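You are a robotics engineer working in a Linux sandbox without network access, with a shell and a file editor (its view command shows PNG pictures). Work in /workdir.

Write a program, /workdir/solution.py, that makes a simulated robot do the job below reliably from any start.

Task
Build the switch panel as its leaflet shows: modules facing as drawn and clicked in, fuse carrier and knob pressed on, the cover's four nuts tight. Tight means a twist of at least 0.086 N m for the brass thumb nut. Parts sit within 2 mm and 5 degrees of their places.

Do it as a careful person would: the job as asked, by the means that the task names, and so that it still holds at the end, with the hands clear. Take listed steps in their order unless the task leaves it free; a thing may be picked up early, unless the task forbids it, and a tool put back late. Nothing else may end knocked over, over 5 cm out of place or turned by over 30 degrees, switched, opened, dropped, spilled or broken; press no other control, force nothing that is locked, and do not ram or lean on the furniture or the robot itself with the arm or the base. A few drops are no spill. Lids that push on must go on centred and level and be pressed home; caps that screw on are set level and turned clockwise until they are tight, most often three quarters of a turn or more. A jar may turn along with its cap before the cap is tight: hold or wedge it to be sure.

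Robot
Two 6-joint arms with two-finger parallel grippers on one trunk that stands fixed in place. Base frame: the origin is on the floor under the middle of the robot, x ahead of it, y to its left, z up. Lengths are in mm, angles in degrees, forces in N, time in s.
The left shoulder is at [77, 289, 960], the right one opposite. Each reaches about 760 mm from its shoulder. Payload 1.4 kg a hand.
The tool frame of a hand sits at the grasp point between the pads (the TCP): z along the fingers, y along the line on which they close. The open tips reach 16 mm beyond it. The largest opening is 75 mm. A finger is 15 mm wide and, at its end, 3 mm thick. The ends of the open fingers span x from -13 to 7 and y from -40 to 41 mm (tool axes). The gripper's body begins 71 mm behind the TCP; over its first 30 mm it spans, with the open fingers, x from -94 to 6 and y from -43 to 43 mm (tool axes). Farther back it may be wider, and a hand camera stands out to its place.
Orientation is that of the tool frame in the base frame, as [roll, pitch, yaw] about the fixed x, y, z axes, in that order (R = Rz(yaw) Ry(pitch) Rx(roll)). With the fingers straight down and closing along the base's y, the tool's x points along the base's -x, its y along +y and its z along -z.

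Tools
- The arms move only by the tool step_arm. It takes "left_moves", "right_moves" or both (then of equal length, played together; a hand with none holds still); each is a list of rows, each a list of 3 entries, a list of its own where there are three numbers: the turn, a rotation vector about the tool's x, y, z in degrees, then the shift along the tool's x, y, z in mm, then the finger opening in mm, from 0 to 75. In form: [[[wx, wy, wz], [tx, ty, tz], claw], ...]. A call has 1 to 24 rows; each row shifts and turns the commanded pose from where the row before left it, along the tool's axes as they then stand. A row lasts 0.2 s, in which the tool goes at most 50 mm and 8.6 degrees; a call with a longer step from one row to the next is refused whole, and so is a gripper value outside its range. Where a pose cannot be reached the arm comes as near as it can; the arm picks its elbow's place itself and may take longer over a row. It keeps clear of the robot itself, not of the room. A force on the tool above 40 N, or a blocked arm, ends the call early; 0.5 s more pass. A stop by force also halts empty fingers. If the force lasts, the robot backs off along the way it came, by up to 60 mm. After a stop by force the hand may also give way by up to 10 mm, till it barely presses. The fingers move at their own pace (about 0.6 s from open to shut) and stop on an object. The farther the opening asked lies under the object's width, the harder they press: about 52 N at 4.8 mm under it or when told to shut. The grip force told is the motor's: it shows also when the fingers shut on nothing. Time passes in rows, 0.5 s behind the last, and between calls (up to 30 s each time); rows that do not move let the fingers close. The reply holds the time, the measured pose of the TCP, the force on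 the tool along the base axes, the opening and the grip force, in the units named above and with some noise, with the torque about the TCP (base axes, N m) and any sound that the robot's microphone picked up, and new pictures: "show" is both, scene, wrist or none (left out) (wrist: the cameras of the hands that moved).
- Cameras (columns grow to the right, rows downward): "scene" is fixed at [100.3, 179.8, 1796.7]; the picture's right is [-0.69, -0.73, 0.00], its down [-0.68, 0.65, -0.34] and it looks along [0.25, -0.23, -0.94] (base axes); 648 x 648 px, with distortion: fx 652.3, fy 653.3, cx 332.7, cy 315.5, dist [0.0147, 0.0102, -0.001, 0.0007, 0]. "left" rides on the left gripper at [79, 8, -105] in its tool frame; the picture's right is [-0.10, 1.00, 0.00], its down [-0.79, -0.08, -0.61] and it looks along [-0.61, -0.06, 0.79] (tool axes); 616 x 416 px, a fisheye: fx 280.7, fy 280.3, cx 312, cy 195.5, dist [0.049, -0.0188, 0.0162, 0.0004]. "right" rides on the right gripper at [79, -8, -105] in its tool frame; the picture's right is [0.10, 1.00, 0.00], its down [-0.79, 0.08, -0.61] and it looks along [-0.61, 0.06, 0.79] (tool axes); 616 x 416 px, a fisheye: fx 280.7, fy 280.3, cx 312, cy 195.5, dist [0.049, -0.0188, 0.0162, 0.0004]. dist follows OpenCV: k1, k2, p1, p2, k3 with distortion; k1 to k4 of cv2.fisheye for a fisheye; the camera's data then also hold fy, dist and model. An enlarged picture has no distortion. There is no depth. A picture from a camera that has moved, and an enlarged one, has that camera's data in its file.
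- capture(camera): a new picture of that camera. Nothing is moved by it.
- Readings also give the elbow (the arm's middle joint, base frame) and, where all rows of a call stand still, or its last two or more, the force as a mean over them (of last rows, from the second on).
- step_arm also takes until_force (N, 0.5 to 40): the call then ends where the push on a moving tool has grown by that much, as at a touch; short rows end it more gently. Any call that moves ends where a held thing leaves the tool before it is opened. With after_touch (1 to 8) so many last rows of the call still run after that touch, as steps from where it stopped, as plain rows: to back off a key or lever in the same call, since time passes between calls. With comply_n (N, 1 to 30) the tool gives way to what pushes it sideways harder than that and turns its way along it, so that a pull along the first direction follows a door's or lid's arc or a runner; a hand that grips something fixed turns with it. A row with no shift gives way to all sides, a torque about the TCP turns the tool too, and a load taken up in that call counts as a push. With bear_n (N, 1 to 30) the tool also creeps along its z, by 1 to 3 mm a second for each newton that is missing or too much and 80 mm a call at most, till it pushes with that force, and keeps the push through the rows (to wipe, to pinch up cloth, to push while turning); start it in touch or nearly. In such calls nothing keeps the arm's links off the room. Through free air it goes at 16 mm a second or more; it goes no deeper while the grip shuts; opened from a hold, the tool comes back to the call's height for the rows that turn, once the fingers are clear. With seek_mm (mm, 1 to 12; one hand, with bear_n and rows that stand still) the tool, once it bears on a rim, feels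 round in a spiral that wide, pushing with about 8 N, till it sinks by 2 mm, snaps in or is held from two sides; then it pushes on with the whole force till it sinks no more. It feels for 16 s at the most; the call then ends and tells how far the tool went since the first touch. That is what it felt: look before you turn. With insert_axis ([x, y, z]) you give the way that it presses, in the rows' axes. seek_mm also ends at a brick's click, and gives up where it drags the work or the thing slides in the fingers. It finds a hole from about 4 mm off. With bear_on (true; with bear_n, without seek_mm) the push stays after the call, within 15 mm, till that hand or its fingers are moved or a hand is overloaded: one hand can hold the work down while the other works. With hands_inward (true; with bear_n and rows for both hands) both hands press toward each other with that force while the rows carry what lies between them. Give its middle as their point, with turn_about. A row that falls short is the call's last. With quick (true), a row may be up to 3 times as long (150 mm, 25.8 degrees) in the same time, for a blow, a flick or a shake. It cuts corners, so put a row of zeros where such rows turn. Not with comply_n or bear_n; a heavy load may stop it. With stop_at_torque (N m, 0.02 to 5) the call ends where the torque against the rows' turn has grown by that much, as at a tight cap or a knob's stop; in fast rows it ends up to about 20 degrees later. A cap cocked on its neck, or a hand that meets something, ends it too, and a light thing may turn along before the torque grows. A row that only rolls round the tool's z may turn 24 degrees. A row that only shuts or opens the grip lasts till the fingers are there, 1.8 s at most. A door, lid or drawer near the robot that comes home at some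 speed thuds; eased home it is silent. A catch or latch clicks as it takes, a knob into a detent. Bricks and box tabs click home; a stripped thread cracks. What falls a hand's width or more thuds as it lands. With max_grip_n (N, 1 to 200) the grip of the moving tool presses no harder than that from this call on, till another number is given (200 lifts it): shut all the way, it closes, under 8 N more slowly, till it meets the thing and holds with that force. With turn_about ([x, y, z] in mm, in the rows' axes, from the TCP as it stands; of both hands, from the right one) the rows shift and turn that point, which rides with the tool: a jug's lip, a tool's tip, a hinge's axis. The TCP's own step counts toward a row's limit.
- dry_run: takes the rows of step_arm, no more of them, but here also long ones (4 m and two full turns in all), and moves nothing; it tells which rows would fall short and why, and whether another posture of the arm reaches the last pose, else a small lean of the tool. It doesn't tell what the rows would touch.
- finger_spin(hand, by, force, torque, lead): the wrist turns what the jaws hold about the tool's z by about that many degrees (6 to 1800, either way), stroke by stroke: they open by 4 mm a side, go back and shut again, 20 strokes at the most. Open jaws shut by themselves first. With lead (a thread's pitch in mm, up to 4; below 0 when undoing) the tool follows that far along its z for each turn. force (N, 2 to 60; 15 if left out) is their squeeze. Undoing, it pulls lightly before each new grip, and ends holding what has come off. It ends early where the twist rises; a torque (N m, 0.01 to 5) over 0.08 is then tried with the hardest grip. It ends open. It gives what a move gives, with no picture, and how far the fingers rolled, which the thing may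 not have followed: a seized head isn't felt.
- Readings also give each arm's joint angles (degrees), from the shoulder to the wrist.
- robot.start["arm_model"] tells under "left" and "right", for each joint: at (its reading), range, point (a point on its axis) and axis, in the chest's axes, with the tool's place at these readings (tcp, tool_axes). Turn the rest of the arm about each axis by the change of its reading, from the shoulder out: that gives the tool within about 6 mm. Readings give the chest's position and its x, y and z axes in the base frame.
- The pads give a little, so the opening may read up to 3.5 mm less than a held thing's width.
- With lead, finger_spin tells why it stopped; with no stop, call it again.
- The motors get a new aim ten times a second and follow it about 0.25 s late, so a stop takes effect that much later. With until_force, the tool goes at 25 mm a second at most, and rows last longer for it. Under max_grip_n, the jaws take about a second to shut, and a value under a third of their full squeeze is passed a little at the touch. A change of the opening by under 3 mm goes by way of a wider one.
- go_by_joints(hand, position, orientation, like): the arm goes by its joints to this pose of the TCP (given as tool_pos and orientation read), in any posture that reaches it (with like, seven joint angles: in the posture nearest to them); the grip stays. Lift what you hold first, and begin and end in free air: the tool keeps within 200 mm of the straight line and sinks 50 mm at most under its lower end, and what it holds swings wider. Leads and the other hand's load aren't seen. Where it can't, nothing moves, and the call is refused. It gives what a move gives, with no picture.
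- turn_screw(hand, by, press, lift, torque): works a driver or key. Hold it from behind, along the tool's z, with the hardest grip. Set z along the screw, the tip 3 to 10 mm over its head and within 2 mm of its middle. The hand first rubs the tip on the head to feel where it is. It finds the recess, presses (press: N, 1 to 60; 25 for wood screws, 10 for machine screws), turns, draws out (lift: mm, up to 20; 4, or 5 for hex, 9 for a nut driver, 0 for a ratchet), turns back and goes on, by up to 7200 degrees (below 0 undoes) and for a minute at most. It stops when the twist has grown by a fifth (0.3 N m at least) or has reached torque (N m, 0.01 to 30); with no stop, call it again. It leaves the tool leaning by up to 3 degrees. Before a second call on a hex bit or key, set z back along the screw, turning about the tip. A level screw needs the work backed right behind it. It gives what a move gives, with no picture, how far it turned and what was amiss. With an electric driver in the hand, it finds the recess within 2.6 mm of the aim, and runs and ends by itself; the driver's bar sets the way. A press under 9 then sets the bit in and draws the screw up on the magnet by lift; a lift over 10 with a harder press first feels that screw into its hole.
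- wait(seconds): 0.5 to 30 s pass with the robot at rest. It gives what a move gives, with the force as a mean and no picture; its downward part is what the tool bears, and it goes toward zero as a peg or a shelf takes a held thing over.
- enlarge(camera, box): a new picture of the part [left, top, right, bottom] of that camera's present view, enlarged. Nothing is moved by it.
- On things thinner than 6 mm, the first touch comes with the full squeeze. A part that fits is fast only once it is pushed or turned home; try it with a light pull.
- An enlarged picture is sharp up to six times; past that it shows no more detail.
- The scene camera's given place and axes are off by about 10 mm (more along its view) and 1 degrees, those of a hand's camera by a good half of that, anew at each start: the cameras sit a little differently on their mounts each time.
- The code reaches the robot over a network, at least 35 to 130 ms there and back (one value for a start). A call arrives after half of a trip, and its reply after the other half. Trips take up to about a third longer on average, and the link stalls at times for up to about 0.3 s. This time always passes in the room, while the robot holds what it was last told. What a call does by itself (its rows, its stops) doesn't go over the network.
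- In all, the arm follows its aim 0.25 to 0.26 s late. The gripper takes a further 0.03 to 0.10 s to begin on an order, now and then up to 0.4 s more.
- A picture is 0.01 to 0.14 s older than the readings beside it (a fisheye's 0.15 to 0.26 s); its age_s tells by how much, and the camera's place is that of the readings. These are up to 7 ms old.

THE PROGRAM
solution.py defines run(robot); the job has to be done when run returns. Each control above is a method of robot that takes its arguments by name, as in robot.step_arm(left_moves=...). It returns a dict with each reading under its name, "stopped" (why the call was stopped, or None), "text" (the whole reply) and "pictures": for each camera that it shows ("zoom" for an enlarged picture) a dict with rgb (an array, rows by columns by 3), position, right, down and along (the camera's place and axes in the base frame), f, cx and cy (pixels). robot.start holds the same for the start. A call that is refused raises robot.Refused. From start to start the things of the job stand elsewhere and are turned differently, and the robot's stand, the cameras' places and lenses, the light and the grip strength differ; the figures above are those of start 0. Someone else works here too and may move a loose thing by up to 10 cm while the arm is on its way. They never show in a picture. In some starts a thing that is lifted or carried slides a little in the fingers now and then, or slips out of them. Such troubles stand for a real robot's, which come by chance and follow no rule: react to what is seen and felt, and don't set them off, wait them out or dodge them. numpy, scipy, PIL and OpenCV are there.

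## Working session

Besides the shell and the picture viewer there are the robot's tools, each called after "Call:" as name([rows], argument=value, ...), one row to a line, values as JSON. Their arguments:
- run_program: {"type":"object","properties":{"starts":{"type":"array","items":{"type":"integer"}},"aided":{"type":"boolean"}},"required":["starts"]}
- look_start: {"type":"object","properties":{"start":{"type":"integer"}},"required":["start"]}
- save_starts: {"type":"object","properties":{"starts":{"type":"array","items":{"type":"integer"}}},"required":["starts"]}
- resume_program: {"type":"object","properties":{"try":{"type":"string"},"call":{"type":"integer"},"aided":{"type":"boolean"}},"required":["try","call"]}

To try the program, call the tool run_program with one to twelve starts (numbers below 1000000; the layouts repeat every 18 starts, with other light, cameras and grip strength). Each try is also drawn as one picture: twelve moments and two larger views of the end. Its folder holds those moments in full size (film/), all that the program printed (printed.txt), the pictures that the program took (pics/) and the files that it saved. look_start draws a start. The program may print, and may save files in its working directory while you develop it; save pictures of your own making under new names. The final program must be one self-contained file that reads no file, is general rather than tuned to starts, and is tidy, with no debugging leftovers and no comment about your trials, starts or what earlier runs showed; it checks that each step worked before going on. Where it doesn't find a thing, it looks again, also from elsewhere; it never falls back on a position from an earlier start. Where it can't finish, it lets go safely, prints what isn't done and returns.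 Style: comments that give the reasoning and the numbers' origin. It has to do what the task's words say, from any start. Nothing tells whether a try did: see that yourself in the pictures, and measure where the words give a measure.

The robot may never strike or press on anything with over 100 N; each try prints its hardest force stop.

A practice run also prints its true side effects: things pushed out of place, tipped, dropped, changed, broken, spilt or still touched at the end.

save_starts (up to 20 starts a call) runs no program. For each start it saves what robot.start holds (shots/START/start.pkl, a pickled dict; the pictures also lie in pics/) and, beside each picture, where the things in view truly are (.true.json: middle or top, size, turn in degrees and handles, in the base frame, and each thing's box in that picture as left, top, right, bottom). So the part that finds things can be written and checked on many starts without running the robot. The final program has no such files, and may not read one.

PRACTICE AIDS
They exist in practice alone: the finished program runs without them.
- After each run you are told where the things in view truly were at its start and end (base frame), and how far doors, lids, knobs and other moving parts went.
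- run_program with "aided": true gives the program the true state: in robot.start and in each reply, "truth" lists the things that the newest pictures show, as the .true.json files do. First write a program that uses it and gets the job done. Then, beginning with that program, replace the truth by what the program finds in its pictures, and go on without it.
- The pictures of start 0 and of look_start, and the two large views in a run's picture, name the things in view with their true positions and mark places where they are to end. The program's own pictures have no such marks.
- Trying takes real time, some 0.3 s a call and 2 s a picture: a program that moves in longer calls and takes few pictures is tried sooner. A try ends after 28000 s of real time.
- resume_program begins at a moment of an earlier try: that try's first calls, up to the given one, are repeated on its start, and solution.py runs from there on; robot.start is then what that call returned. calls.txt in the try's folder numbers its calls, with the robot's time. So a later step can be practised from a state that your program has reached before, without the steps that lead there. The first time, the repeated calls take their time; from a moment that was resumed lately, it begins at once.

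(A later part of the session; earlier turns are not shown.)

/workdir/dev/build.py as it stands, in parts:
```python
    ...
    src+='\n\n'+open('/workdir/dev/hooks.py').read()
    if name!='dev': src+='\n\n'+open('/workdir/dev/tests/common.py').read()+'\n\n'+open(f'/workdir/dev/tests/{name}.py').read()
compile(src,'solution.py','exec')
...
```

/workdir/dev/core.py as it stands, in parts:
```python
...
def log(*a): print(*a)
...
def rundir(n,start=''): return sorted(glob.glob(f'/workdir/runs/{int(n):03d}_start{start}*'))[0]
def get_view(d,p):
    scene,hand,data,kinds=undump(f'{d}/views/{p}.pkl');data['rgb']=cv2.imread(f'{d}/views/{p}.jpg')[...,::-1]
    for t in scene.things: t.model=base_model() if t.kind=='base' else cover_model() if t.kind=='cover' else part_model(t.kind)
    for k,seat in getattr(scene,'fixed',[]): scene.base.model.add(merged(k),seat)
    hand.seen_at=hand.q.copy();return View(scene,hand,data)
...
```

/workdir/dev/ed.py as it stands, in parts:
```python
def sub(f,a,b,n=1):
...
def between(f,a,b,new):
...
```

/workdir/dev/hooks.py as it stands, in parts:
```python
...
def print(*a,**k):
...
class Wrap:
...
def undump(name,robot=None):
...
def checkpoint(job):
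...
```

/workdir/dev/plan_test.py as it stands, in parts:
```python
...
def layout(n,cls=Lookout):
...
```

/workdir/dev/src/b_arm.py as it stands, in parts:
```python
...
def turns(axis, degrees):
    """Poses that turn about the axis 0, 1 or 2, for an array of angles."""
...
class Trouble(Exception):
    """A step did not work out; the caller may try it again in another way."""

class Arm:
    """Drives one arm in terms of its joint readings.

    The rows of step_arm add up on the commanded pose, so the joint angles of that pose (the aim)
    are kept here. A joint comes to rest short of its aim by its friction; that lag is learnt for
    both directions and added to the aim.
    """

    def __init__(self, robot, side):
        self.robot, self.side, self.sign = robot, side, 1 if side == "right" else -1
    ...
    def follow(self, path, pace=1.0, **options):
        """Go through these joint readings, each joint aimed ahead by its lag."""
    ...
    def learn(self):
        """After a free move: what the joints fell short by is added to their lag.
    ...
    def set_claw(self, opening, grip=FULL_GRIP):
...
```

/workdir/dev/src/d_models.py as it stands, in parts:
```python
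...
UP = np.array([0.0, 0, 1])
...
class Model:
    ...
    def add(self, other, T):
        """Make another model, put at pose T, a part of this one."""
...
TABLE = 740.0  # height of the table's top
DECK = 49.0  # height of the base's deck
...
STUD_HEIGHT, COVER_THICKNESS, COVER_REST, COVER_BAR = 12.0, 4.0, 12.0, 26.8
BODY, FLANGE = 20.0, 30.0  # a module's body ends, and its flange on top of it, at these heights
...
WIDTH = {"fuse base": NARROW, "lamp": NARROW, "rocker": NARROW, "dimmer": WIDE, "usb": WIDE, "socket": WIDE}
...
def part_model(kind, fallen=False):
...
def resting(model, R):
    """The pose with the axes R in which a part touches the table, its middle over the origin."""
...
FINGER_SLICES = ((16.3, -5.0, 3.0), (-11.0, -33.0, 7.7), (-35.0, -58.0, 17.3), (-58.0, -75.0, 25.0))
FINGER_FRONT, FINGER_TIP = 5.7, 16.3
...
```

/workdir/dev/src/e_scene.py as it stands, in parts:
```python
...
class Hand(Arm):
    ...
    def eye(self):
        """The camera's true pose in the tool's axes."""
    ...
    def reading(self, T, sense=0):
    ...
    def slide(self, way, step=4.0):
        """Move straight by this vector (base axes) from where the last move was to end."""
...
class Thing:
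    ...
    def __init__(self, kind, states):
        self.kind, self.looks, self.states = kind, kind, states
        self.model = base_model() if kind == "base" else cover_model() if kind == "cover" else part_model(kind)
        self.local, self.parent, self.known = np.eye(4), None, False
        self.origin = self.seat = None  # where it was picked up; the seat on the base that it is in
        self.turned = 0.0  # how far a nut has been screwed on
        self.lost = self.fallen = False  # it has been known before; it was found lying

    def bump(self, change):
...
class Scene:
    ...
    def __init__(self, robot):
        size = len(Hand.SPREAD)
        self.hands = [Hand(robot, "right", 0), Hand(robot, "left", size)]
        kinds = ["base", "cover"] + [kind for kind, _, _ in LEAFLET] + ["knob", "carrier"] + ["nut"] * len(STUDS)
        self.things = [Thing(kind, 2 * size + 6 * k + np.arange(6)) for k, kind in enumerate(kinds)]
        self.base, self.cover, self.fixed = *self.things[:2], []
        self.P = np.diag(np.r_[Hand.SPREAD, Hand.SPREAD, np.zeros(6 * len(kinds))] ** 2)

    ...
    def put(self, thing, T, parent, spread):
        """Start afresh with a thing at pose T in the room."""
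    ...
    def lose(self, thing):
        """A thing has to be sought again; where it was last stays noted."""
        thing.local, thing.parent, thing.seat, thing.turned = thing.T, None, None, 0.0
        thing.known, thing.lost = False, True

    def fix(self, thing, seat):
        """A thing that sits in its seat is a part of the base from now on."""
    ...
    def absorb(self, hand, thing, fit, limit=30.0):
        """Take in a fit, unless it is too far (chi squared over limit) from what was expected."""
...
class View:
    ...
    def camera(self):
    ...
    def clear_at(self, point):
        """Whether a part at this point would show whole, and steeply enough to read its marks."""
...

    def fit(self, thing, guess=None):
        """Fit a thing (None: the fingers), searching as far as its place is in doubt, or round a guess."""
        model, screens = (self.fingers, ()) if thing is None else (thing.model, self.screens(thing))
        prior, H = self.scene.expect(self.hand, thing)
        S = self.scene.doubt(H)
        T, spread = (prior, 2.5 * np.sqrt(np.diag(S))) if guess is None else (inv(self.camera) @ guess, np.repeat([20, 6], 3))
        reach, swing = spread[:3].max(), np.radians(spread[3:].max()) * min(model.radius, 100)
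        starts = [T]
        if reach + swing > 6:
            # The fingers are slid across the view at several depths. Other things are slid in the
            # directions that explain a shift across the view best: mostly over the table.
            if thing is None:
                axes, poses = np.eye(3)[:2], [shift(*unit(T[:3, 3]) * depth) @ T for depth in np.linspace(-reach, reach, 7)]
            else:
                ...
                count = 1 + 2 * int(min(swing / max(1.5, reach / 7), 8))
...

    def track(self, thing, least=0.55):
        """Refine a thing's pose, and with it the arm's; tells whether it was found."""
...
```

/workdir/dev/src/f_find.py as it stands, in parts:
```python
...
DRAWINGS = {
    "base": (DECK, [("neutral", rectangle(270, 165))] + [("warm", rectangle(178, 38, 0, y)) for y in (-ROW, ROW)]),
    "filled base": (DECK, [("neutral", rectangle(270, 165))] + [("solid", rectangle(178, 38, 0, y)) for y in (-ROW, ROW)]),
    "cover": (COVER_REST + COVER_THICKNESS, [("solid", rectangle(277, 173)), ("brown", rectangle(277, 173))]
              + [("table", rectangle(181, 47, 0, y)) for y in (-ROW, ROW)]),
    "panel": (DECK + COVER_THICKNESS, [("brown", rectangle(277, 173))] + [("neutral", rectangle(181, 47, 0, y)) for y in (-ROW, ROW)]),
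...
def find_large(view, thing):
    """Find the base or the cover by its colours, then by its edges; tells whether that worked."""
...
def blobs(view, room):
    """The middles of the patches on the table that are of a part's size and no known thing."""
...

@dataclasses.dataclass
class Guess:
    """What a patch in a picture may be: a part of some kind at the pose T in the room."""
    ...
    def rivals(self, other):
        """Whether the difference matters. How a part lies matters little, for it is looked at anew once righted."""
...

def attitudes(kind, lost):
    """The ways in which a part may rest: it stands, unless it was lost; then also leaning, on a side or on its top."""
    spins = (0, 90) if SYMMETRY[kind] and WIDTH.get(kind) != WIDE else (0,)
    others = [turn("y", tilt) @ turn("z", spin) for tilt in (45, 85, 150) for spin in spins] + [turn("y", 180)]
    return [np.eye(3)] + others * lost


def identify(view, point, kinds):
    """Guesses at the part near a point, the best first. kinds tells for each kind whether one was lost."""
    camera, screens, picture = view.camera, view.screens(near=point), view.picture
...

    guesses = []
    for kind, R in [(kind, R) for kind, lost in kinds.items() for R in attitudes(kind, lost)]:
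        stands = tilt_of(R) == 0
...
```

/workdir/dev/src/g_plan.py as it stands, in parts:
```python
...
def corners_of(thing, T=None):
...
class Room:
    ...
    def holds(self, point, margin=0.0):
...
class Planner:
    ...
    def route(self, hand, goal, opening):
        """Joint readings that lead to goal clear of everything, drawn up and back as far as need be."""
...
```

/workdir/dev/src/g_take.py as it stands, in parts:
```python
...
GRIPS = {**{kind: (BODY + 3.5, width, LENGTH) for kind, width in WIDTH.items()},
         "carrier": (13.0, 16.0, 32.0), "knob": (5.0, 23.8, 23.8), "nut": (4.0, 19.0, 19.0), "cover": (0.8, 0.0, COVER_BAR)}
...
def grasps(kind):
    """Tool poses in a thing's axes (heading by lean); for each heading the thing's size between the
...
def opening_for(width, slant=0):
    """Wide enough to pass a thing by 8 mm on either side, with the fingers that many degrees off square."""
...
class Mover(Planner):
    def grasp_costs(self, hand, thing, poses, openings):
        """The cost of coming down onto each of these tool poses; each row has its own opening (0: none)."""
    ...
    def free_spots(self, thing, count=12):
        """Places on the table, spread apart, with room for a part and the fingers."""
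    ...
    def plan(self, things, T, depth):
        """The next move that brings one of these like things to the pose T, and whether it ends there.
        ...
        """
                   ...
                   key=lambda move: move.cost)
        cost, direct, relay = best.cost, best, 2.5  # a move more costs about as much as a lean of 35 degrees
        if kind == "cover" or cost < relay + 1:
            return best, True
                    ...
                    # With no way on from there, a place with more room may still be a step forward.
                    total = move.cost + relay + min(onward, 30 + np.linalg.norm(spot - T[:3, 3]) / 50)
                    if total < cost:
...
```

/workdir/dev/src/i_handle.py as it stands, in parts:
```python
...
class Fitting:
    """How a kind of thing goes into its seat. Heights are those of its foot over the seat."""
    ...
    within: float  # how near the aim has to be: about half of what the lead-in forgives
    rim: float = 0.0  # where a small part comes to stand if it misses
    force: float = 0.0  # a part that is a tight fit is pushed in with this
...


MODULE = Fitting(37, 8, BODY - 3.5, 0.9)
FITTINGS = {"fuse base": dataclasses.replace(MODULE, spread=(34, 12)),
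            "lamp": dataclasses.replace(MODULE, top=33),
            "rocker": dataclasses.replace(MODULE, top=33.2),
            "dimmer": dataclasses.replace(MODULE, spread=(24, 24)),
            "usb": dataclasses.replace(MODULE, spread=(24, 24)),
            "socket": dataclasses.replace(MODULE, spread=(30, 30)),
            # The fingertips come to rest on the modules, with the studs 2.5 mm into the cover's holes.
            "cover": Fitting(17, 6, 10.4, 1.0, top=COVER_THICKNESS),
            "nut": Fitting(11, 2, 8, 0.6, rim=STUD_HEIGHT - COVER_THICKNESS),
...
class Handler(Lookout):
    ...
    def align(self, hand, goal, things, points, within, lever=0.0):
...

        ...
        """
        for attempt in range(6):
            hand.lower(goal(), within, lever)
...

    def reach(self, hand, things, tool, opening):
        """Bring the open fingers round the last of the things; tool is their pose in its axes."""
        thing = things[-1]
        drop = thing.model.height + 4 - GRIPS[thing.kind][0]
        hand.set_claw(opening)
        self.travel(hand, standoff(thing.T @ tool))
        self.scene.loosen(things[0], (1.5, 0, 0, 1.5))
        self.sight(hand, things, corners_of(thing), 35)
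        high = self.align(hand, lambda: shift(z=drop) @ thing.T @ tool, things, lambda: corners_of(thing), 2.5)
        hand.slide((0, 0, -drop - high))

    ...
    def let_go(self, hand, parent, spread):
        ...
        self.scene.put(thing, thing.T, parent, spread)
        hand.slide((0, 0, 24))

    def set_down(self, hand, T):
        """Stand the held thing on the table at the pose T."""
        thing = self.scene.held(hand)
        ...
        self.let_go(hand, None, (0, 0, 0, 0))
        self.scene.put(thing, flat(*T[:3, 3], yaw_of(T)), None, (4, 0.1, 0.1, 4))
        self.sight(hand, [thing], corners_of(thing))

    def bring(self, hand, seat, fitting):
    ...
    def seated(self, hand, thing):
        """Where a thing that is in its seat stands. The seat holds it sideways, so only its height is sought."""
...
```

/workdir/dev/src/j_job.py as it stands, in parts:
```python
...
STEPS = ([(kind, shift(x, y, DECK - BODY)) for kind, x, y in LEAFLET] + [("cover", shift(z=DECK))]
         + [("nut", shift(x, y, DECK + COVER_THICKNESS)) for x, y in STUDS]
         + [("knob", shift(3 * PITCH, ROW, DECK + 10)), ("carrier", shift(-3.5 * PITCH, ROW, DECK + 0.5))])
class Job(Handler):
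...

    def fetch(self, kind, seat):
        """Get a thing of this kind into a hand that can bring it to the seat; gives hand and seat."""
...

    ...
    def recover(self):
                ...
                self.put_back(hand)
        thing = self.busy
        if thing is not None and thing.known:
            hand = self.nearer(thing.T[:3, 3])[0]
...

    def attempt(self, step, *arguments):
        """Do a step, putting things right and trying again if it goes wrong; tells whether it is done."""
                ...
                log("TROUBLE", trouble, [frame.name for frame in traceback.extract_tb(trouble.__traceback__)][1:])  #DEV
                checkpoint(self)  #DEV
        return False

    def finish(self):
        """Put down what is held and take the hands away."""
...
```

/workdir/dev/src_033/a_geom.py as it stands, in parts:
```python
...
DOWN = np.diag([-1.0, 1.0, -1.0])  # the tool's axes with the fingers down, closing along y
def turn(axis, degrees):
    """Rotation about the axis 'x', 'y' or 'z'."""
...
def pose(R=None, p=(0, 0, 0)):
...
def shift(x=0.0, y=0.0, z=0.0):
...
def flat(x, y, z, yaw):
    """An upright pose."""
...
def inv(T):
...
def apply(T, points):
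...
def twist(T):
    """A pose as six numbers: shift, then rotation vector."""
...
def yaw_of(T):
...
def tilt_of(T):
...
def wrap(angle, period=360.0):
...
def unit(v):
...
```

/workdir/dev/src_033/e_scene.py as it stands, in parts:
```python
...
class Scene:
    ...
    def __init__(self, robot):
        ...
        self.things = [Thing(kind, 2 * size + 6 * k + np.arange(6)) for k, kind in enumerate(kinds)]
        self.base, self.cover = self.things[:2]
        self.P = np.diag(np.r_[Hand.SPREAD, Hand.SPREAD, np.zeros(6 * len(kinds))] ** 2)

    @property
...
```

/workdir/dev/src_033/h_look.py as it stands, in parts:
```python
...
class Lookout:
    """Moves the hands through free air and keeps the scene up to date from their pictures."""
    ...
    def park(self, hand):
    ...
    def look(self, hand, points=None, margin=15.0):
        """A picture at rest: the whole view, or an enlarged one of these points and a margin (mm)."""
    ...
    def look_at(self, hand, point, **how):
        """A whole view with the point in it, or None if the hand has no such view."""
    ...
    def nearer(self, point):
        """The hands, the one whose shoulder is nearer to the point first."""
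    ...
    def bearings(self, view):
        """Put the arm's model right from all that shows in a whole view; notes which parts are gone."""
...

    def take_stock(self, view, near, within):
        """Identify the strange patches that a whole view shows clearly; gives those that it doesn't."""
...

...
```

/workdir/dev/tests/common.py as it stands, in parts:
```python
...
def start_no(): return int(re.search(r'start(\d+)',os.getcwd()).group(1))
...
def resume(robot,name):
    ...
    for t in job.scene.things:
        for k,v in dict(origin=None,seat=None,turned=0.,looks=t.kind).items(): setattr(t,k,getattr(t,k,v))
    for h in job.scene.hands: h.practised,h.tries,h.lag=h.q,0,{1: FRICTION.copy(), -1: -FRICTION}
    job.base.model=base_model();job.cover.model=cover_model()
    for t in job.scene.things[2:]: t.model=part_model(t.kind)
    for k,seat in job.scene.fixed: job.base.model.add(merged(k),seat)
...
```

View /workdir/dev/v/a.png

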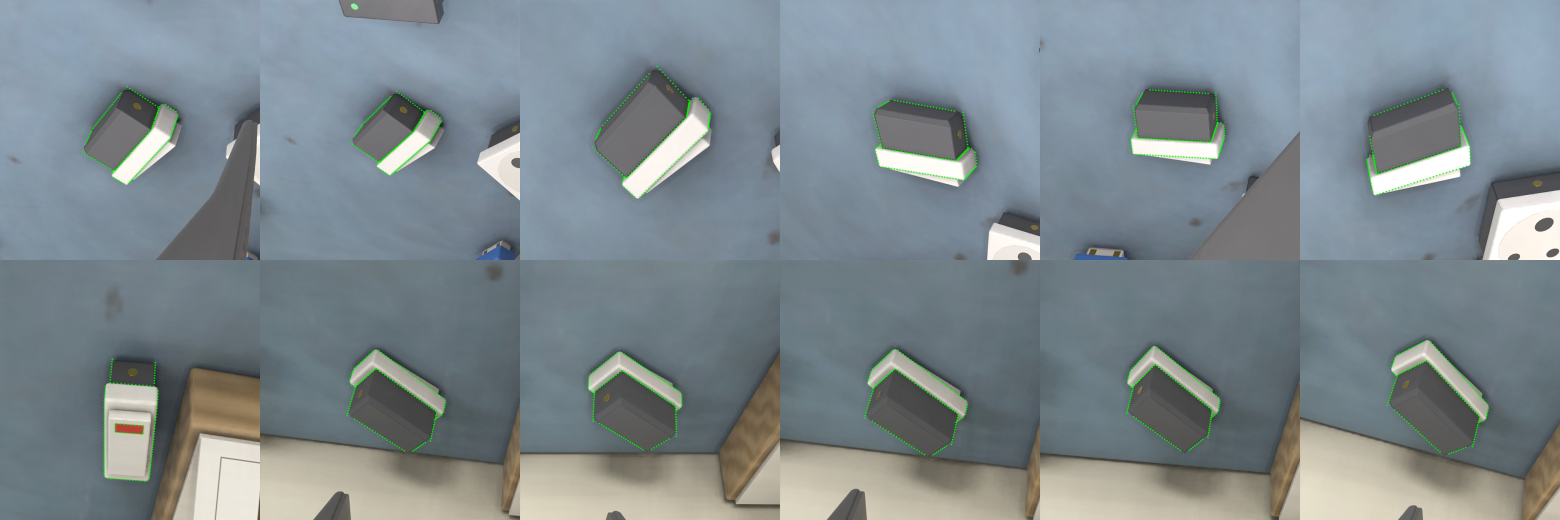

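```bash
cd /workdir/dev; cat > /tmp/e5.py <<'EOF'
import sys; sys.path.insert(0,'/workdir/dev')
from ed import *
f='src/b_arm.py'
sub(f,'''class Arm:
''','''class NotFound(Trouble):
    """Something was looked for everywhere, from several sides."""


class Arm:
''')
f='src/e_scene.py'
sub(f,'''        self.lost = self.fallen = False  # it has been known before; it was found lying
''','''        self.lost = self.fallen = False  # it was known before; it does not stand upright
''')
sub(f,'''        self.base, self.cover, self.fixed = *self.things[:2], []
''','''        self.base, self.cover = self.things[:2]
        self.fixed, self.upset = [], set()  # kinds and seats of what is fitted; kinds of which one may have fallen
''')
sub(f,'''        thing.known, thing.lost = False, True
''','''        thing.known, thing.lost = False, True
        self.upset.add(thing.kind)
''')
f='src/f_find.py'
sub(f,'''def attitudes(kind, lost):
    """The ways in which a part may rest: it stands, unless it was lost; then also leaning, on a side or on its top."""''',
'''def attitudes(kind, upset):
    """The ways in which a part may rest: upright and, after an upset, leaning, on a side or on its top."""''')
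sub(f,'others * lost','others * upset')
sub(f,''' the best first. kinds tells for each kind whether one was lost."""''',''' the best first. The point lies 15 mm over what the part rests on."""''')
sub(f,'[(kind, R) for kind, lost in kinds.items() for R in attitudes(kind, lost)]','[(kind, R) for kind in kinds for R in attitudes(kind, kind in view.scene.upset)]')

f='src/h_look.py'
between(f,'    def take_stock',None,'''    def missing_parts(self):
        return [thing for thing in self.scene.things if not thing.known and thing.kind not in DRAWINGS]

    def examine(self, hand, point, kinds):
        """Take a close look at a point; tells whether a missing part of one of these kinds was found there."""
        view, on_table = self.look(hand, point, 55), point[2] == TABLE + 15
        fixed = [apply(self.base.T @ seat, UP * FLANGE) for kind, seat in self.scene.fixed if kind in kinds]

        def fitted(guess):
            sight = unit(apply(guess.T, UP * FLANGE) - view.camera[:3, 3])
            return not guess.fallen and any(np.linalg.norm(np.cross(top - view.camera[:3, 3], sight)) < 8 for top in fixed)

        guesses = [guess for guess in identify(view, point, kinds) if not fitted(guess)]
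        log("ident", point, [(g.kind, round(float(g.score), 2), round(tilt_of(g.T))) for g in guesses[:1] + [g for g in guesses if guesses[0].rivals(g)][:1]])  #DEV
        if not guesses:
            return False
        best = guesses[0]
        if best.score < max([0.5 if on_table else 0.6] + [other.score + 0.1 for other in guesses if best.rivals(other)]):
            return False
        thing = max((thing for thing in self.missing_parts() if thing.kind == best.kind), key=lambda thing: thing.lost)
        thing.fallen, thing.model = best.fallen, part_model(best.kind, best.fallen)
        if not on_table:
            self.scene.put(thing, best.T, None, (12, 6, 8, 10))
        elif best.fallen:
            self.scene.put(thing, shift(z=TABLE - corners_of(thing, best.T)[:, 2].min()) @ best.T, None, (12, 1.5, 8, 10))
        else:
            self.scene.put(thing, flat(*best.T[:2, 3], TABLE, yaw_of(best.T)), None, (12, 0.1, 0.1, 10))
        thing.known = self.scene.absorb(hand, thing, best.fit)
        return thing.known

    def take_stock(self, view, near):
        """Identify the strange patches that a whole view shows clearly near a place; gives the others."""
        def distance(point):
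            return np.linalg.norm(point[:2] - near[:2])

        unclear = []
        for point in sorted(blobs(view, self.room), key=distance):
            kinds = dict.fromkeys(thing.kind for thing in self.missing_parts())
            if kinds and all(np.linalg.norm((thing.T[:3, 3] - point)[:2]) > 22 for thing in self.scene.known):
                if not (distance(point) < 190 and view.clear_at(point) and self.examine(view.hand, point, kinds)):
                    unclear.append(point)
        # A part that has fallen on the base or the cover makes no patch; it is sought there place by place.
        tops = [apply(thing.T, (x, y, height + 15)) for thing, height in ((self.base, DECK + 5), (self.cover, COVER_THICKNESS))
                if thing.known and thing.parent is None and thing in self.scene.things
                for x in np.linspace(-120, 120, 7) for y in np.linspace(-66, 66, 4)]
        for point in sorted(tops, key=distance):
            kinds = dict.fromkeys(thing.kind for thing in self.missing_parts() if thing.lost)
            if kinds and distance(point) < 95 and view.clear_at(point):
                self.examine(view.hand, point, kinds)
        return unclear

    def search(self, wanted):
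        """Look where the wanted things were last and then all over the table, till they are known."""
        last = [thing.T[:2, 3] for thing in wanted if thing.lost]
        sweep = [self.room.corner + offset for offset in
                 ((200, -130), (170, -290), (60, -470), (110, -650), (110, -830), (320, -830), (320, -700), (330, -130))]
        sweep += [apply(self.base.T, (x, 0, 0))[:2] for x in (-85, 0, 85) if last]
        for turned, self.room.right_end in ((0, -530), (50, -600), (-50, -650)):
            places, visited = [(place, turned) for place in last] + [(place, turned - 50) for place in last], []
            places += [(place, turned) for place in sweep]
            while places and not all(thing.known for thing in wanted):
                place, side = places.pop(0)
                view = self.look_at(self.nearer(place)[0], place, turned=side)
                if view is None:
                    continue
                visited.append(place)
                self.bearings(view)
                if not self.cover.known:
                    find_large(view, self.cover)
                self.room.learn(view)
                for point in self.take_stock(view, place):
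                    if self.room.holds(point, 15) and all(np.linalg.norm(point[:2] - other) > 45 for other in visited + [p for p, _ in places]):
                        # What lies near the place where a thing was lost is looked at first.
                        first = any(np.linalg.norm(point[:2] - other) < 150 for other in last)
                        places.insert(0 if first else len(places), (point[:2], turned))
        missing = [thing.kind for thing in wanted if not thing.known]
        if missing:
            raise NotFound("not found: " + ", ".join(missing))
''')

f='src/g_take.py'
sub(f,'''@dataclasses.dataclass
class Move:''','''def holds(kind):
    """The lines along which a fallen part may be gripped (the y axes of these poses), and its size along each."""
    height, widths = part_model(kind).height, grasps(kind)[1]
    sideways = turns(2, np.arange(len(widths)) * 360 / len(widths)) @ shift(z=min(height, FLANGE) - 7)
    endways = shift(z=height / 2) @ turns(0, np.array([-90, 90]))
    return np.r_[sideways, endways], np.r_[widths, height, height]


ROLLS = np.arange(0, 360, 5)
ROLLED = turns(1, -ROLLS) @ pose(DOWN) @ shift(z=-13)  # the tool at all angles round such a line
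RELAY = 2.5  # a move more costs about as much as a lean of 35 degrees


@dataclasses.dataclass
class Move:''')
sub(f,'''        cost, direct, relay = best.cost, best, 2.5  # a move more costs about as much as a lean of 35 degrees
        if kind == "cover" or cost < relay + 1:''','''        cost, direct = best.cost, best
        if kind == "cover" or cost < RELAY + 1:''')
sub(f,'move.cost + relay +','move.cost + RELAY +')
open(f,'a').write('''
    def plan_righting(self, thing):
        """The next move for a fallen part: it is rolled a quarter turn about the line of closing, so that it
        stands; or else it is laid on a side, where and how that can best be done next."""
        (frames, widths), hands, quarter = holds(thing.kind), self.scene.hands, len(ROLLS) // 4
        places = np.array([[flat(*spot, yaw) for yaw in range(0, 360, 15)] for spot in self.free_spots(thing)])

        @functools.cache
        def ease(hand, height):
            """The cost of a grip that high over the table, by spot, heading and lean."""
            cost, steep = np.full(places.shape[:2] + ROLLS.shape, np.inf), np.abs(wrap(ROLLS)) <= 60
            tools = (places[:, :, None] @ shift(z=height) @ ROLLED[steep]).reshape(-1, steep.sum(), 4, 4)
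            costs = self.grasp_costs(hand, thing, tools, np.full(len(tools), opening_for(widths.max())))
            cost[..., steep] = costs.reshape(*places.shape[:2], -1)
            return cost

        # What it costs to stand up a part that lies at each spot with its top toward each heading.
        onward = np.full(places.shape[:2], 30.0)
        for hand, way in itertools.product(hands, (1, -1)):
            lying, standing = ease(hand, round(min(GRIPS[thing.kind][1:]) / 2)), ease(hand, round(frames[0, 2, 3])).min((0, 1))
            cost = RELAY + (np.roll(lying, way * quarter, -1) + standing).min(-1)
            onward = np.minimum(onward, np.roll(cost, (way < 0) * places.shape[1] // 2, 1))
        moves = []
        for hand in hands:
            picks = self.grasp_costs(hand, thing, thing.T @ frames[:, None] @ ROLLED, opening_for(widths))
            for (frame, width, pick), quarters in itertools.product(zip(frames, widths, picks), range(4)):
                lies = turns(1, 90 * quarters) @ inv(frame)
                (x, y, z), height = lies[:3, 2], -corners_of(thing, lies)[:, 2].min()
                if z < -0.5 or not np.isfinite(pick.min()):
                    continue
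                then = np.roll(onward, -round(np.degrees(np.arctan2(y, x)) / 15), 1) * (z < 0.5)
                slope = (thing.T @ frame)[2, 1]
                cost = pick + (slope / 0.25) ** 2 + np.roll(ease(hand, round(height)), quarters * quarter, -1) + then[..., None]
                spot, heading, roll = np.unravel_index(cost.argmin(), cost.shape)
                grasp = frame @ ROLLED[roll]
                moves.append(Move(cost.min(), hand, thing, grasp, opening_for(width), grasp, width, places[spot, heading] @ shift(z=height) @ lies))
        if not any(np.isfinite(move.cost) for move in moves):
            raise Trouble(f"no hand can take the fallen {thing.kind}")
        return min(moves, key=lambda move: move.cost)
''')

f='src/i_handle.py'
between(f,'''        drop = thing.model.height + 4''','''        hand.set_claw(opening)
        self.travel''','''        tips = apply(thing.T @ tool, [(x, y * opening / 2, FINGER_TIP) for x in (FINGER_SLICES[0][1], FINGER_FRONT) for y in (-1, 1)])
        closing = (thing.T @ tool)[:3, 1]
        # They wait just above the thing, and then come down square to the line along which they close.
        rise = unit(UP - closing * closing[2]) * (corners_of(thing)[:, 2].max() + 4 - tips[:, 2].min())
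''')
sub(f,'''lambda: shift(z=drop) @ thing.T @ tool, things, lambda: corners_of(thing), 2.5)
        hand.slide((0, 0, -drop - high))''','''lambda: shift(*rise) @ thing.T @ tool, things, lambda: corners_of(thing), 2.5)
        hand.slide(-rise - high * UP)''')
sub(f,'''        hand.slide((0, 0, 24))

    def set_down(self, hand, T):
        """Stand the held thing on the table at the pose T."""''','''        hand.slide((0, 0, 38 if thing.fallen else 24))

    def set_down(self, hand, T):
        """Put the held thing on the table at the pose T."""''')
sub(f,'''        self.scene.put(thing, flat(*T[:3, 3], yaw_of(T)), None, (4, 0.1, 0.1, 4))
        self.sight(hand, [thing], corners_of(thing))
''','''        if thing.fallen:  # its marks have not been seen yet, and it may have rocked or rolled on
            self.scene.lose(thing)
        else:
            self.scene.put(thing, flat(*T[:3, 3], yaw_of(T)), None, (4, 0.1, 0.1, 4))
            self.sight(hand, [thing], corners_of(thing))
''')

f='src/j_job.py'
between(f,'    def fetch','    def fit(','''    def at_hand(self, kind):
        """The things of this kind to choose from; one that has gone astray is found and dealt with first."""
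        things = [thing for thing in self.scene.things if thing.kind == kind]
        lost = [thing for thing in things if thing.lost and not thing.known]
        if lost or not any(thing.known for thing in things):
            self.search(lost or things[:1])
        known = [thing for thing in things if thing.known]
        return [thing for thing in known if thing.fallen or thing.T[2, 3] > TABLE + 5][:1] or known

    def fetch(self, kind, seat):
        """Get a thing of this kind into a hand that can bring it to the seat; gives hand and seat."""
        for _ in range(8):
            things = self.at_hand(kind)
            if things[0].fallen and kind != "cover":
                move, direct = self.planner.plan_righting(things[0]), False
            else:
                move, direct = self.planner.plan(things, self.base.T @ seat, FITTINGS[kind].release)
            log("PLAN", kind, move.hand.side, round(move.cost, 1), "lean", round(tilt_of(move.thing.T @ move.reach @ pose(DOWN))), round(tilt_of(move.target @ move.grasp @ pose(DOWN))), "odd" + str(twist(move.reach @ inv(move.grasp))[3:].round()) if not np.allclose(move.reach, move.grasp) else "", f"tilt {tilt_of(move.thing.T):.0f}>{tilt_of(move.target):.0f}" * int(move.thing.fallen), move.thing.T[:2, 3].round(), "" if direct else move.target[:2, 3].round())  #DEV
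            seat_turned, self.busy = inv(self.base.T) @ move.target, move.thing
            self.pick(move)
            if direct:
                return move.hand, seat_turned
            self.set_down(move.hand, move.target)
        raise Trouble(f"no hand can bring the {kind} to its place")

''')
sub('src/i_handle.py','''    rim: float = 0.0  # where''','''    release: float = 0.0  # it may be let go this high
    rim: float = 0.0  # where''')
sub('src/i_handle.py','MODULE = Fitting(37, 8, BODY - 3.5, 0.9)','MODULE = Fitting(37, 8, BODY - 3.5, 0.9, 13.5)')
sub('src/i_handle.py','Fitting(17, 6, 10.4, 1.0, top','Fitting(17, 6, 10.4, 1.0, 16, top')
between(f,'''        thing = self.busy
''','    def attempt','''        if self.busy is not None and self.busy.known:
            self.check_on(self.busy)

    def check_on(self, thing):
        """Look at a thing from above; it has to be sought anew if it is not where it was, or not in its seat."""
        hand = self.nearer(thing.T[:3, 3])[0]
        hand.set_claw(75)
        view = self.look_at(hand, thing.T[:3, 3])
        if view is not None:
            self.bearings(view)
        if thing.parent is None:
            there = view is not None and view.track(thing, 0.7)
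        else:
            there = view is None or thing.turned > 360  # the thread holds a nut that is a turn down
            with contextlib.suppress(Trouble):
                off = np.eye(4) if there else self.seated(hand, thing)
                there = np.linalg.norm(apply(off, UP * 10)[:2]) < 4 and tilt_of(off) < 20
        if not there:
            self.scene.lose(thing)

''')
sub(f,'for attempt in range(6):','for attempt in range(8):')
sub(f,'''                checkpoint(self)  #DEV
''','''                checkpoint(self)  #DEV
                if isinstance(trouble, NotFound):
                    break
''')
sub('tests/common.py',"dict(origin=None,seat=None,turned=0.,looks=t.kind)","dict(origin=None,seat=None,turned=0.,looks=t.kind,lost=False,fallen=False)")
sub('tests/common.py',"for t in job.scene.things[2:]: t.model=part_model(t.kind)","job.scene.upset=getattr(job.scene,'upset',set());job.scene.fixed=getattr(job.scene,'fixed',[])\n    for t in job.scene.things:\n        if t.kind not in DRAWINGS: t.model=part_model(t.kind,t.fallen)")
sub('core.py',"else part_model(t.kind)\n","else part_model(t.kind,getattr(t,'fallen',False))\n    scene.upset=getattr(scene,'upset',set())\n")
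EOF
python3 /tmp/e5.py; cat > right_test.py <<'EOF'
from plan_test import *
rng=np.random.default_rng(int(sys.argv[1]))
for trial in range(int(sys.argv[2])):
    n=int(rng.integers(6));job=layout(n);sc=job.scene;P=job.planner
    kind=['rocker','socket','nut','knob','carrier','rocker','dimmer'][trial%7];t=next(t for t in sc.known if t.kind==kind)
    for x in list(sc.things):
        if x is not t and x.kind in WIDTH and rng.random()<.4: sc.things.remove(x)
    tilt=rng.choice([85,85,180]);tilt=152 if kind=='dimmer' and tilt==180 else tilt
    t.fallen=True;t.model=part_model(kind,True)
    T=flat(*t.T[:2,3],0,rng.random()*360)@resting(t.model,turn('y',tilt)@turn('z',rng.choice([0,0,90])));sc.put(t,T,None,(1,1,1,1))
    s=f'{n} {kind} {tilt} {T[:2,3].round()}';t0=time.time()
    for _ in range(4):
        try: m=P.plan_righting(t)
        except Trouble: s+=' NONE';break
        lean=lambda X:round(np.degrees(np.arctan2(X[2,0]*-1,-X[2,2])))
        s+=f' | {m.hand.side[0]} {m.cost:.1f} w{m.width:.0f} {lean(t.T@m.grasp)}>{lean(m.target@m.grasp)} tilt {tilt_of(m.target):.0f} {m.target[:2,3].round()}'
        sc.put(t,m.target,None,(1,1,1,1))
        if tilt_of(m.target)<5: break
    print(s,round(time.time()-t0),flush=True)
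EOF
(python3 right_test.py 1 10 > /tmp/a.txt 2>&1 &  python3 right_test.py 2 10 > /tmp/b.txt 2>&1; wait); cat /tmp/a.txt /tmp/b.txt
```

```text
2 rocker 85 [ 389. -248.] | r 2.9 w22 0>5 tilt 90 [ 290. -117.] | r 0.2 w22 55>-35 tilt 0 [ 230. -365.] 57
1 socket 85 [ 297. -248.] | r 2.5 w44 -30>55 tilt 0 [ 350. -125.] 15
0 nut 180 [359. 255.] | r 9.5 w19 50>-40 tilt 90 [ 470. -357.] | r 3.3 w19 50>-40 tilt 0 [ 350. -245.] 44
2 knob 85 [ 367. -417.] | r 4.4 w24 -10>-15 tilt 90 [ 228. -373.] | r 1.5 w24 -40>50 tilt 0 [ 290. -140.] 46
5 carrier 85 [ 631. -382.] | r 3.8 w22 40>40 tilt 90 [ 390. -374.] | r 0.0 w16 50>-40 tilt 0 [ 305. -215.] 40
1 rocker 85 [ 460. -334.] | r 2.8 w22 0>-5 tilt 90 [ 521. -313.] | r 0.0 w22 -40>50 tilt 0 [290. 115.] 37
5 dimmer 152 [ 391. -298.] | r 2.6 w45 32>-30 tilt 90 [ 371. -283.] | r 0.0 w45 -40>50 tilt 0 [ 365. -305.] 20
4 rocker 85 [ 486. -423.] | r 2.8 w45 5>0 tilt 90 [ 401. -237.] | r 0.2 w45 -35>55 tilt 0 [395. 220.] 39
1 socket 85 [ 317. -238.] | r 0.0 w44 40>-45 tilt 0 [290. -95.] 16
0 nut 85 [360. 248.] | l 1.9 w19 45>-40 tilt 0 [350. 220.] 18
5 rocker 85 [ 361. -385.] | r 0.3 w22 -30>55 tilt 0 [ 365. -305.] 18
2 socket 180 [ 290. -215.] | l 31.4 w44 45>-45 tilt 90 [242. 255.] | l 4.1 w30 -20>-20 tilt 90 [ 222. -112.] | r 0.1 w44 -40>50 tilt 0 [ 290. -230.] 53
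5 nut 180 [343. 174.] | l 32.7 w19 45>-45 tilt 90 [308. 166.] | r 5.0 w19 20>20 tilt 90 [ 566. -376.] | r 1.9 w19 50>-40 tilt 0 [ 455. -320.] 50
5 knob 85 [ 454. -255.] | r 1.0 w24 50>-35 tilt 0 [ 440. -335.] 15
1 carrier 180 [ 587. -277.] | r 5.3 w16 45>-45 tilt 90 [ 294. -229.] | l 0.0 w16 50>-40 tilt 0 [290. 265.] 66
4 rocker 85 [ 495. -453.] | r 0.2 w22 40>-45 tilt 0 [ 395. -125.] 19
0 dimmer 152 [ 376. -164.] | r 2.6 w45 -7>55 tilt 90 [ 350. -178.] | l 0.0 w45 50>-40 tilt 0 [350. 130.] 23
5 rocker 180 [ 371. -371.] | r 2.9 w22 45>-45 tilt 90 [ 299. -313.] | r 0.1 w22 -35>55 tilt 0 [ 530. -290.] 30
0 socket 85 [ 379. -328.] | r 2.5 w44 0>-5 tilt 90 [ 350. -178.] | l 0.0 w44 50>-40 tilt 0 [350. 130.] 29
5 nut 180 [343. 174.] | l 32.7 w19 45>-45 tilt 90 [308. 166.] | r 5.0 w19 20>20 tilt 90 [ 492. -335.] | r 1.9 w19 50>-40 tilt 0 [ 500. -185.] 47
```

```bash
cd /workdir/dev; cat > tests/drop.py <<'EOF'
def true_things():
    tr=Wrap.truth or [];return tr['things'] if isinstance(tr,dict) else tr
def brief(t): return f"{t['name'][:14]} {np.round(t['centre'])} tilt {t.get('tilt')} yaw {t.get('yaw')} foot {t['foot_top_z'][0]-740:.0f}"
_ex=Lookout.examine
def examine(self,hand,point,kinds):
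    ok=_ex(self,hand,point,kinds)
    c=[t for t in true_things() if 'centre' in t and 'panel' not in t['name'] and 'cover' not in t['name'] and np.linalg.norm(np.array(t['centre'][:2])-point[:2])<45]
    if self.scene.upset: log('  EXAM',ok,list(kinds),point.round(),[brief(t) for t in c][:3])
    return ok
Lookout.examine=examine
def let_fall(job,kind,seat,over_base,rng):
    things=job.at_hand(kind)
    move,direct=job.planner.plan(things,job.base.T@seat,FITTINGS[kind].release)
    job.busy=move.thing;job.pick(move);hand=move.hand
    end=shift(*rng.uniform(-25,25,2)*over_base,FITTINGS[kind].hover+20)@move.target@inv(move.thing.local)
    over_base=over_base and direct
    path=np.r_[[hand.q],job.planner.route(hand,hand.reading(end),hand.claw)]
    q=np.concatenate([np.linspace(a,b,2+int(np.abs(a-b).max()/3))[1:] for a,b in zip(path,path[1:])])
    n=len(q) if over_base else max(4,int(len(q)*rng.uniform(.15,.5 if kind!='cover' else .7)))
    for other in job.scene.hands:
        if other is not hand: job.park(other)
    job.parked.discard(hand);hand.follow(q[:n-3]);hand.claw=min(75,hand.width+14);hand.follow(q[n-3:n])
    log('DROP',kind,'base' if over_base else 'table',move.thing.T[:3,3].round())
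    job.robot.wait(seconds=1.5);hand.set_claw(0)
def right(job,kind):
    for _ in range(5):
        t=job.at_hand(kind)[0]
        if not(t.fallen or t.T[2,3]>TABLE+5): return
        job.busy=t
        if t.fallen:
            move=job.planner.plan_righting(t)
            log('PLAN',kind,move.hand.side,round(move.cost,1),'w',move.width,'lean',round(tilt_of(t.T@move.reach@pose(DOWN))),round(tilt_of(move.target@move.grasp@pose(DOWN))),f'tilt {tilt_of(t.T):.0f}>{tilt_of(move.target):.0f}',t.T[:3,3].round(),move.target[:2,3].round())
            job.pick(move);job.set_down(move.hand,move.target)
        else:
            move,_=job.planner.plan([t],flat(*job.planner.free_spots(t)[0],0),0);job.pick(move);job.set_down(move.hand,move.target)
    raise Trouble('not righted')
def run(robot):
    os.mkdir('views');job=Job(Wrap(robot));rng=np.random.default_rng(start_no());seats=dict(STEPS[::-1])
    try:
        ok=job.attempt(job.survey);log('SURVEY',ok,round(Wrap.sim),'missing',[t.kind for t in job.scene.things if not t.known],job.room.corner);checkpoint(job)
        order=[['nut','knob','fuse base','rocker','socket','carrier','nut'],['nut','carrier','lamp','dimmer','rocker','knob','usb']][start_no()%2]
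        for kind in order+['cover']:
            state={}
            def step():
                if not state:
                    let_fall(job,kind,seats[kind],kind!='cover' and rng.random()<.35,rng);state[1]=1;raise Trouble('dropped')
                if kind=='cover':
                    for turned in (0,60,-40):
                        v=job.look_at(job.left,job.cover.T[:2,3],turned=turned)
                        log('COVER',[brief(t) for t in true_things() if 'cover' in t['name'] or 'panel' in t['name']])
                elif kind in WIDTH: job.fit(kind,seats[kind])
                else: right(job,kind)
            ok=job.attempt(step);log('STEP',kind,ok,round(Wrap.sim));checkpoint(job)
            if not ok:
                job.finish();job.scene.things=[t for t in job.scene.things if t.known or not t.lost]
            if _time.time()-_T0>4500: break
        job.finish();log('END')
    except Exception: log('CRASH',traceback.format_exc()[-900:]);checkpoint(job)
EOF
python3 build.py drop
cat > t2.py <<'EOF'
# offline smoke test of take_stock/examine on a stored view
from core import *
job=undump(rundir(33,36)+'/job_469.pkl',None)
v=get_view(rundir(33,36),123);job.scene=v.scene;job.base,job.cover=v.scene.base,v.scene.cover;job.scene.upset={'rocker'}
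for t in job.scene.things: t.lost=not t.known;t.fallen=False
job.look=lambda *a,**k:v
print(job.examine(v.hand,np.array([558,-274,TABLE+15.]),{'rocker':None}),[(t.kind,t.fallen,twist(t.T)) for t in job.scene.things if t.lost])
EOF
python3 t2.py
```

```text
drop 2356 lines
ident [ 558. -274.  755.] [('rocker', 0.76, 85), ('rocker', 0.08, 0)]
True [('rocker', np.True_, array([ 553.83, -292.2 ,  748.97,  -89.9 ,  -44.62,  -98.08]))]
```

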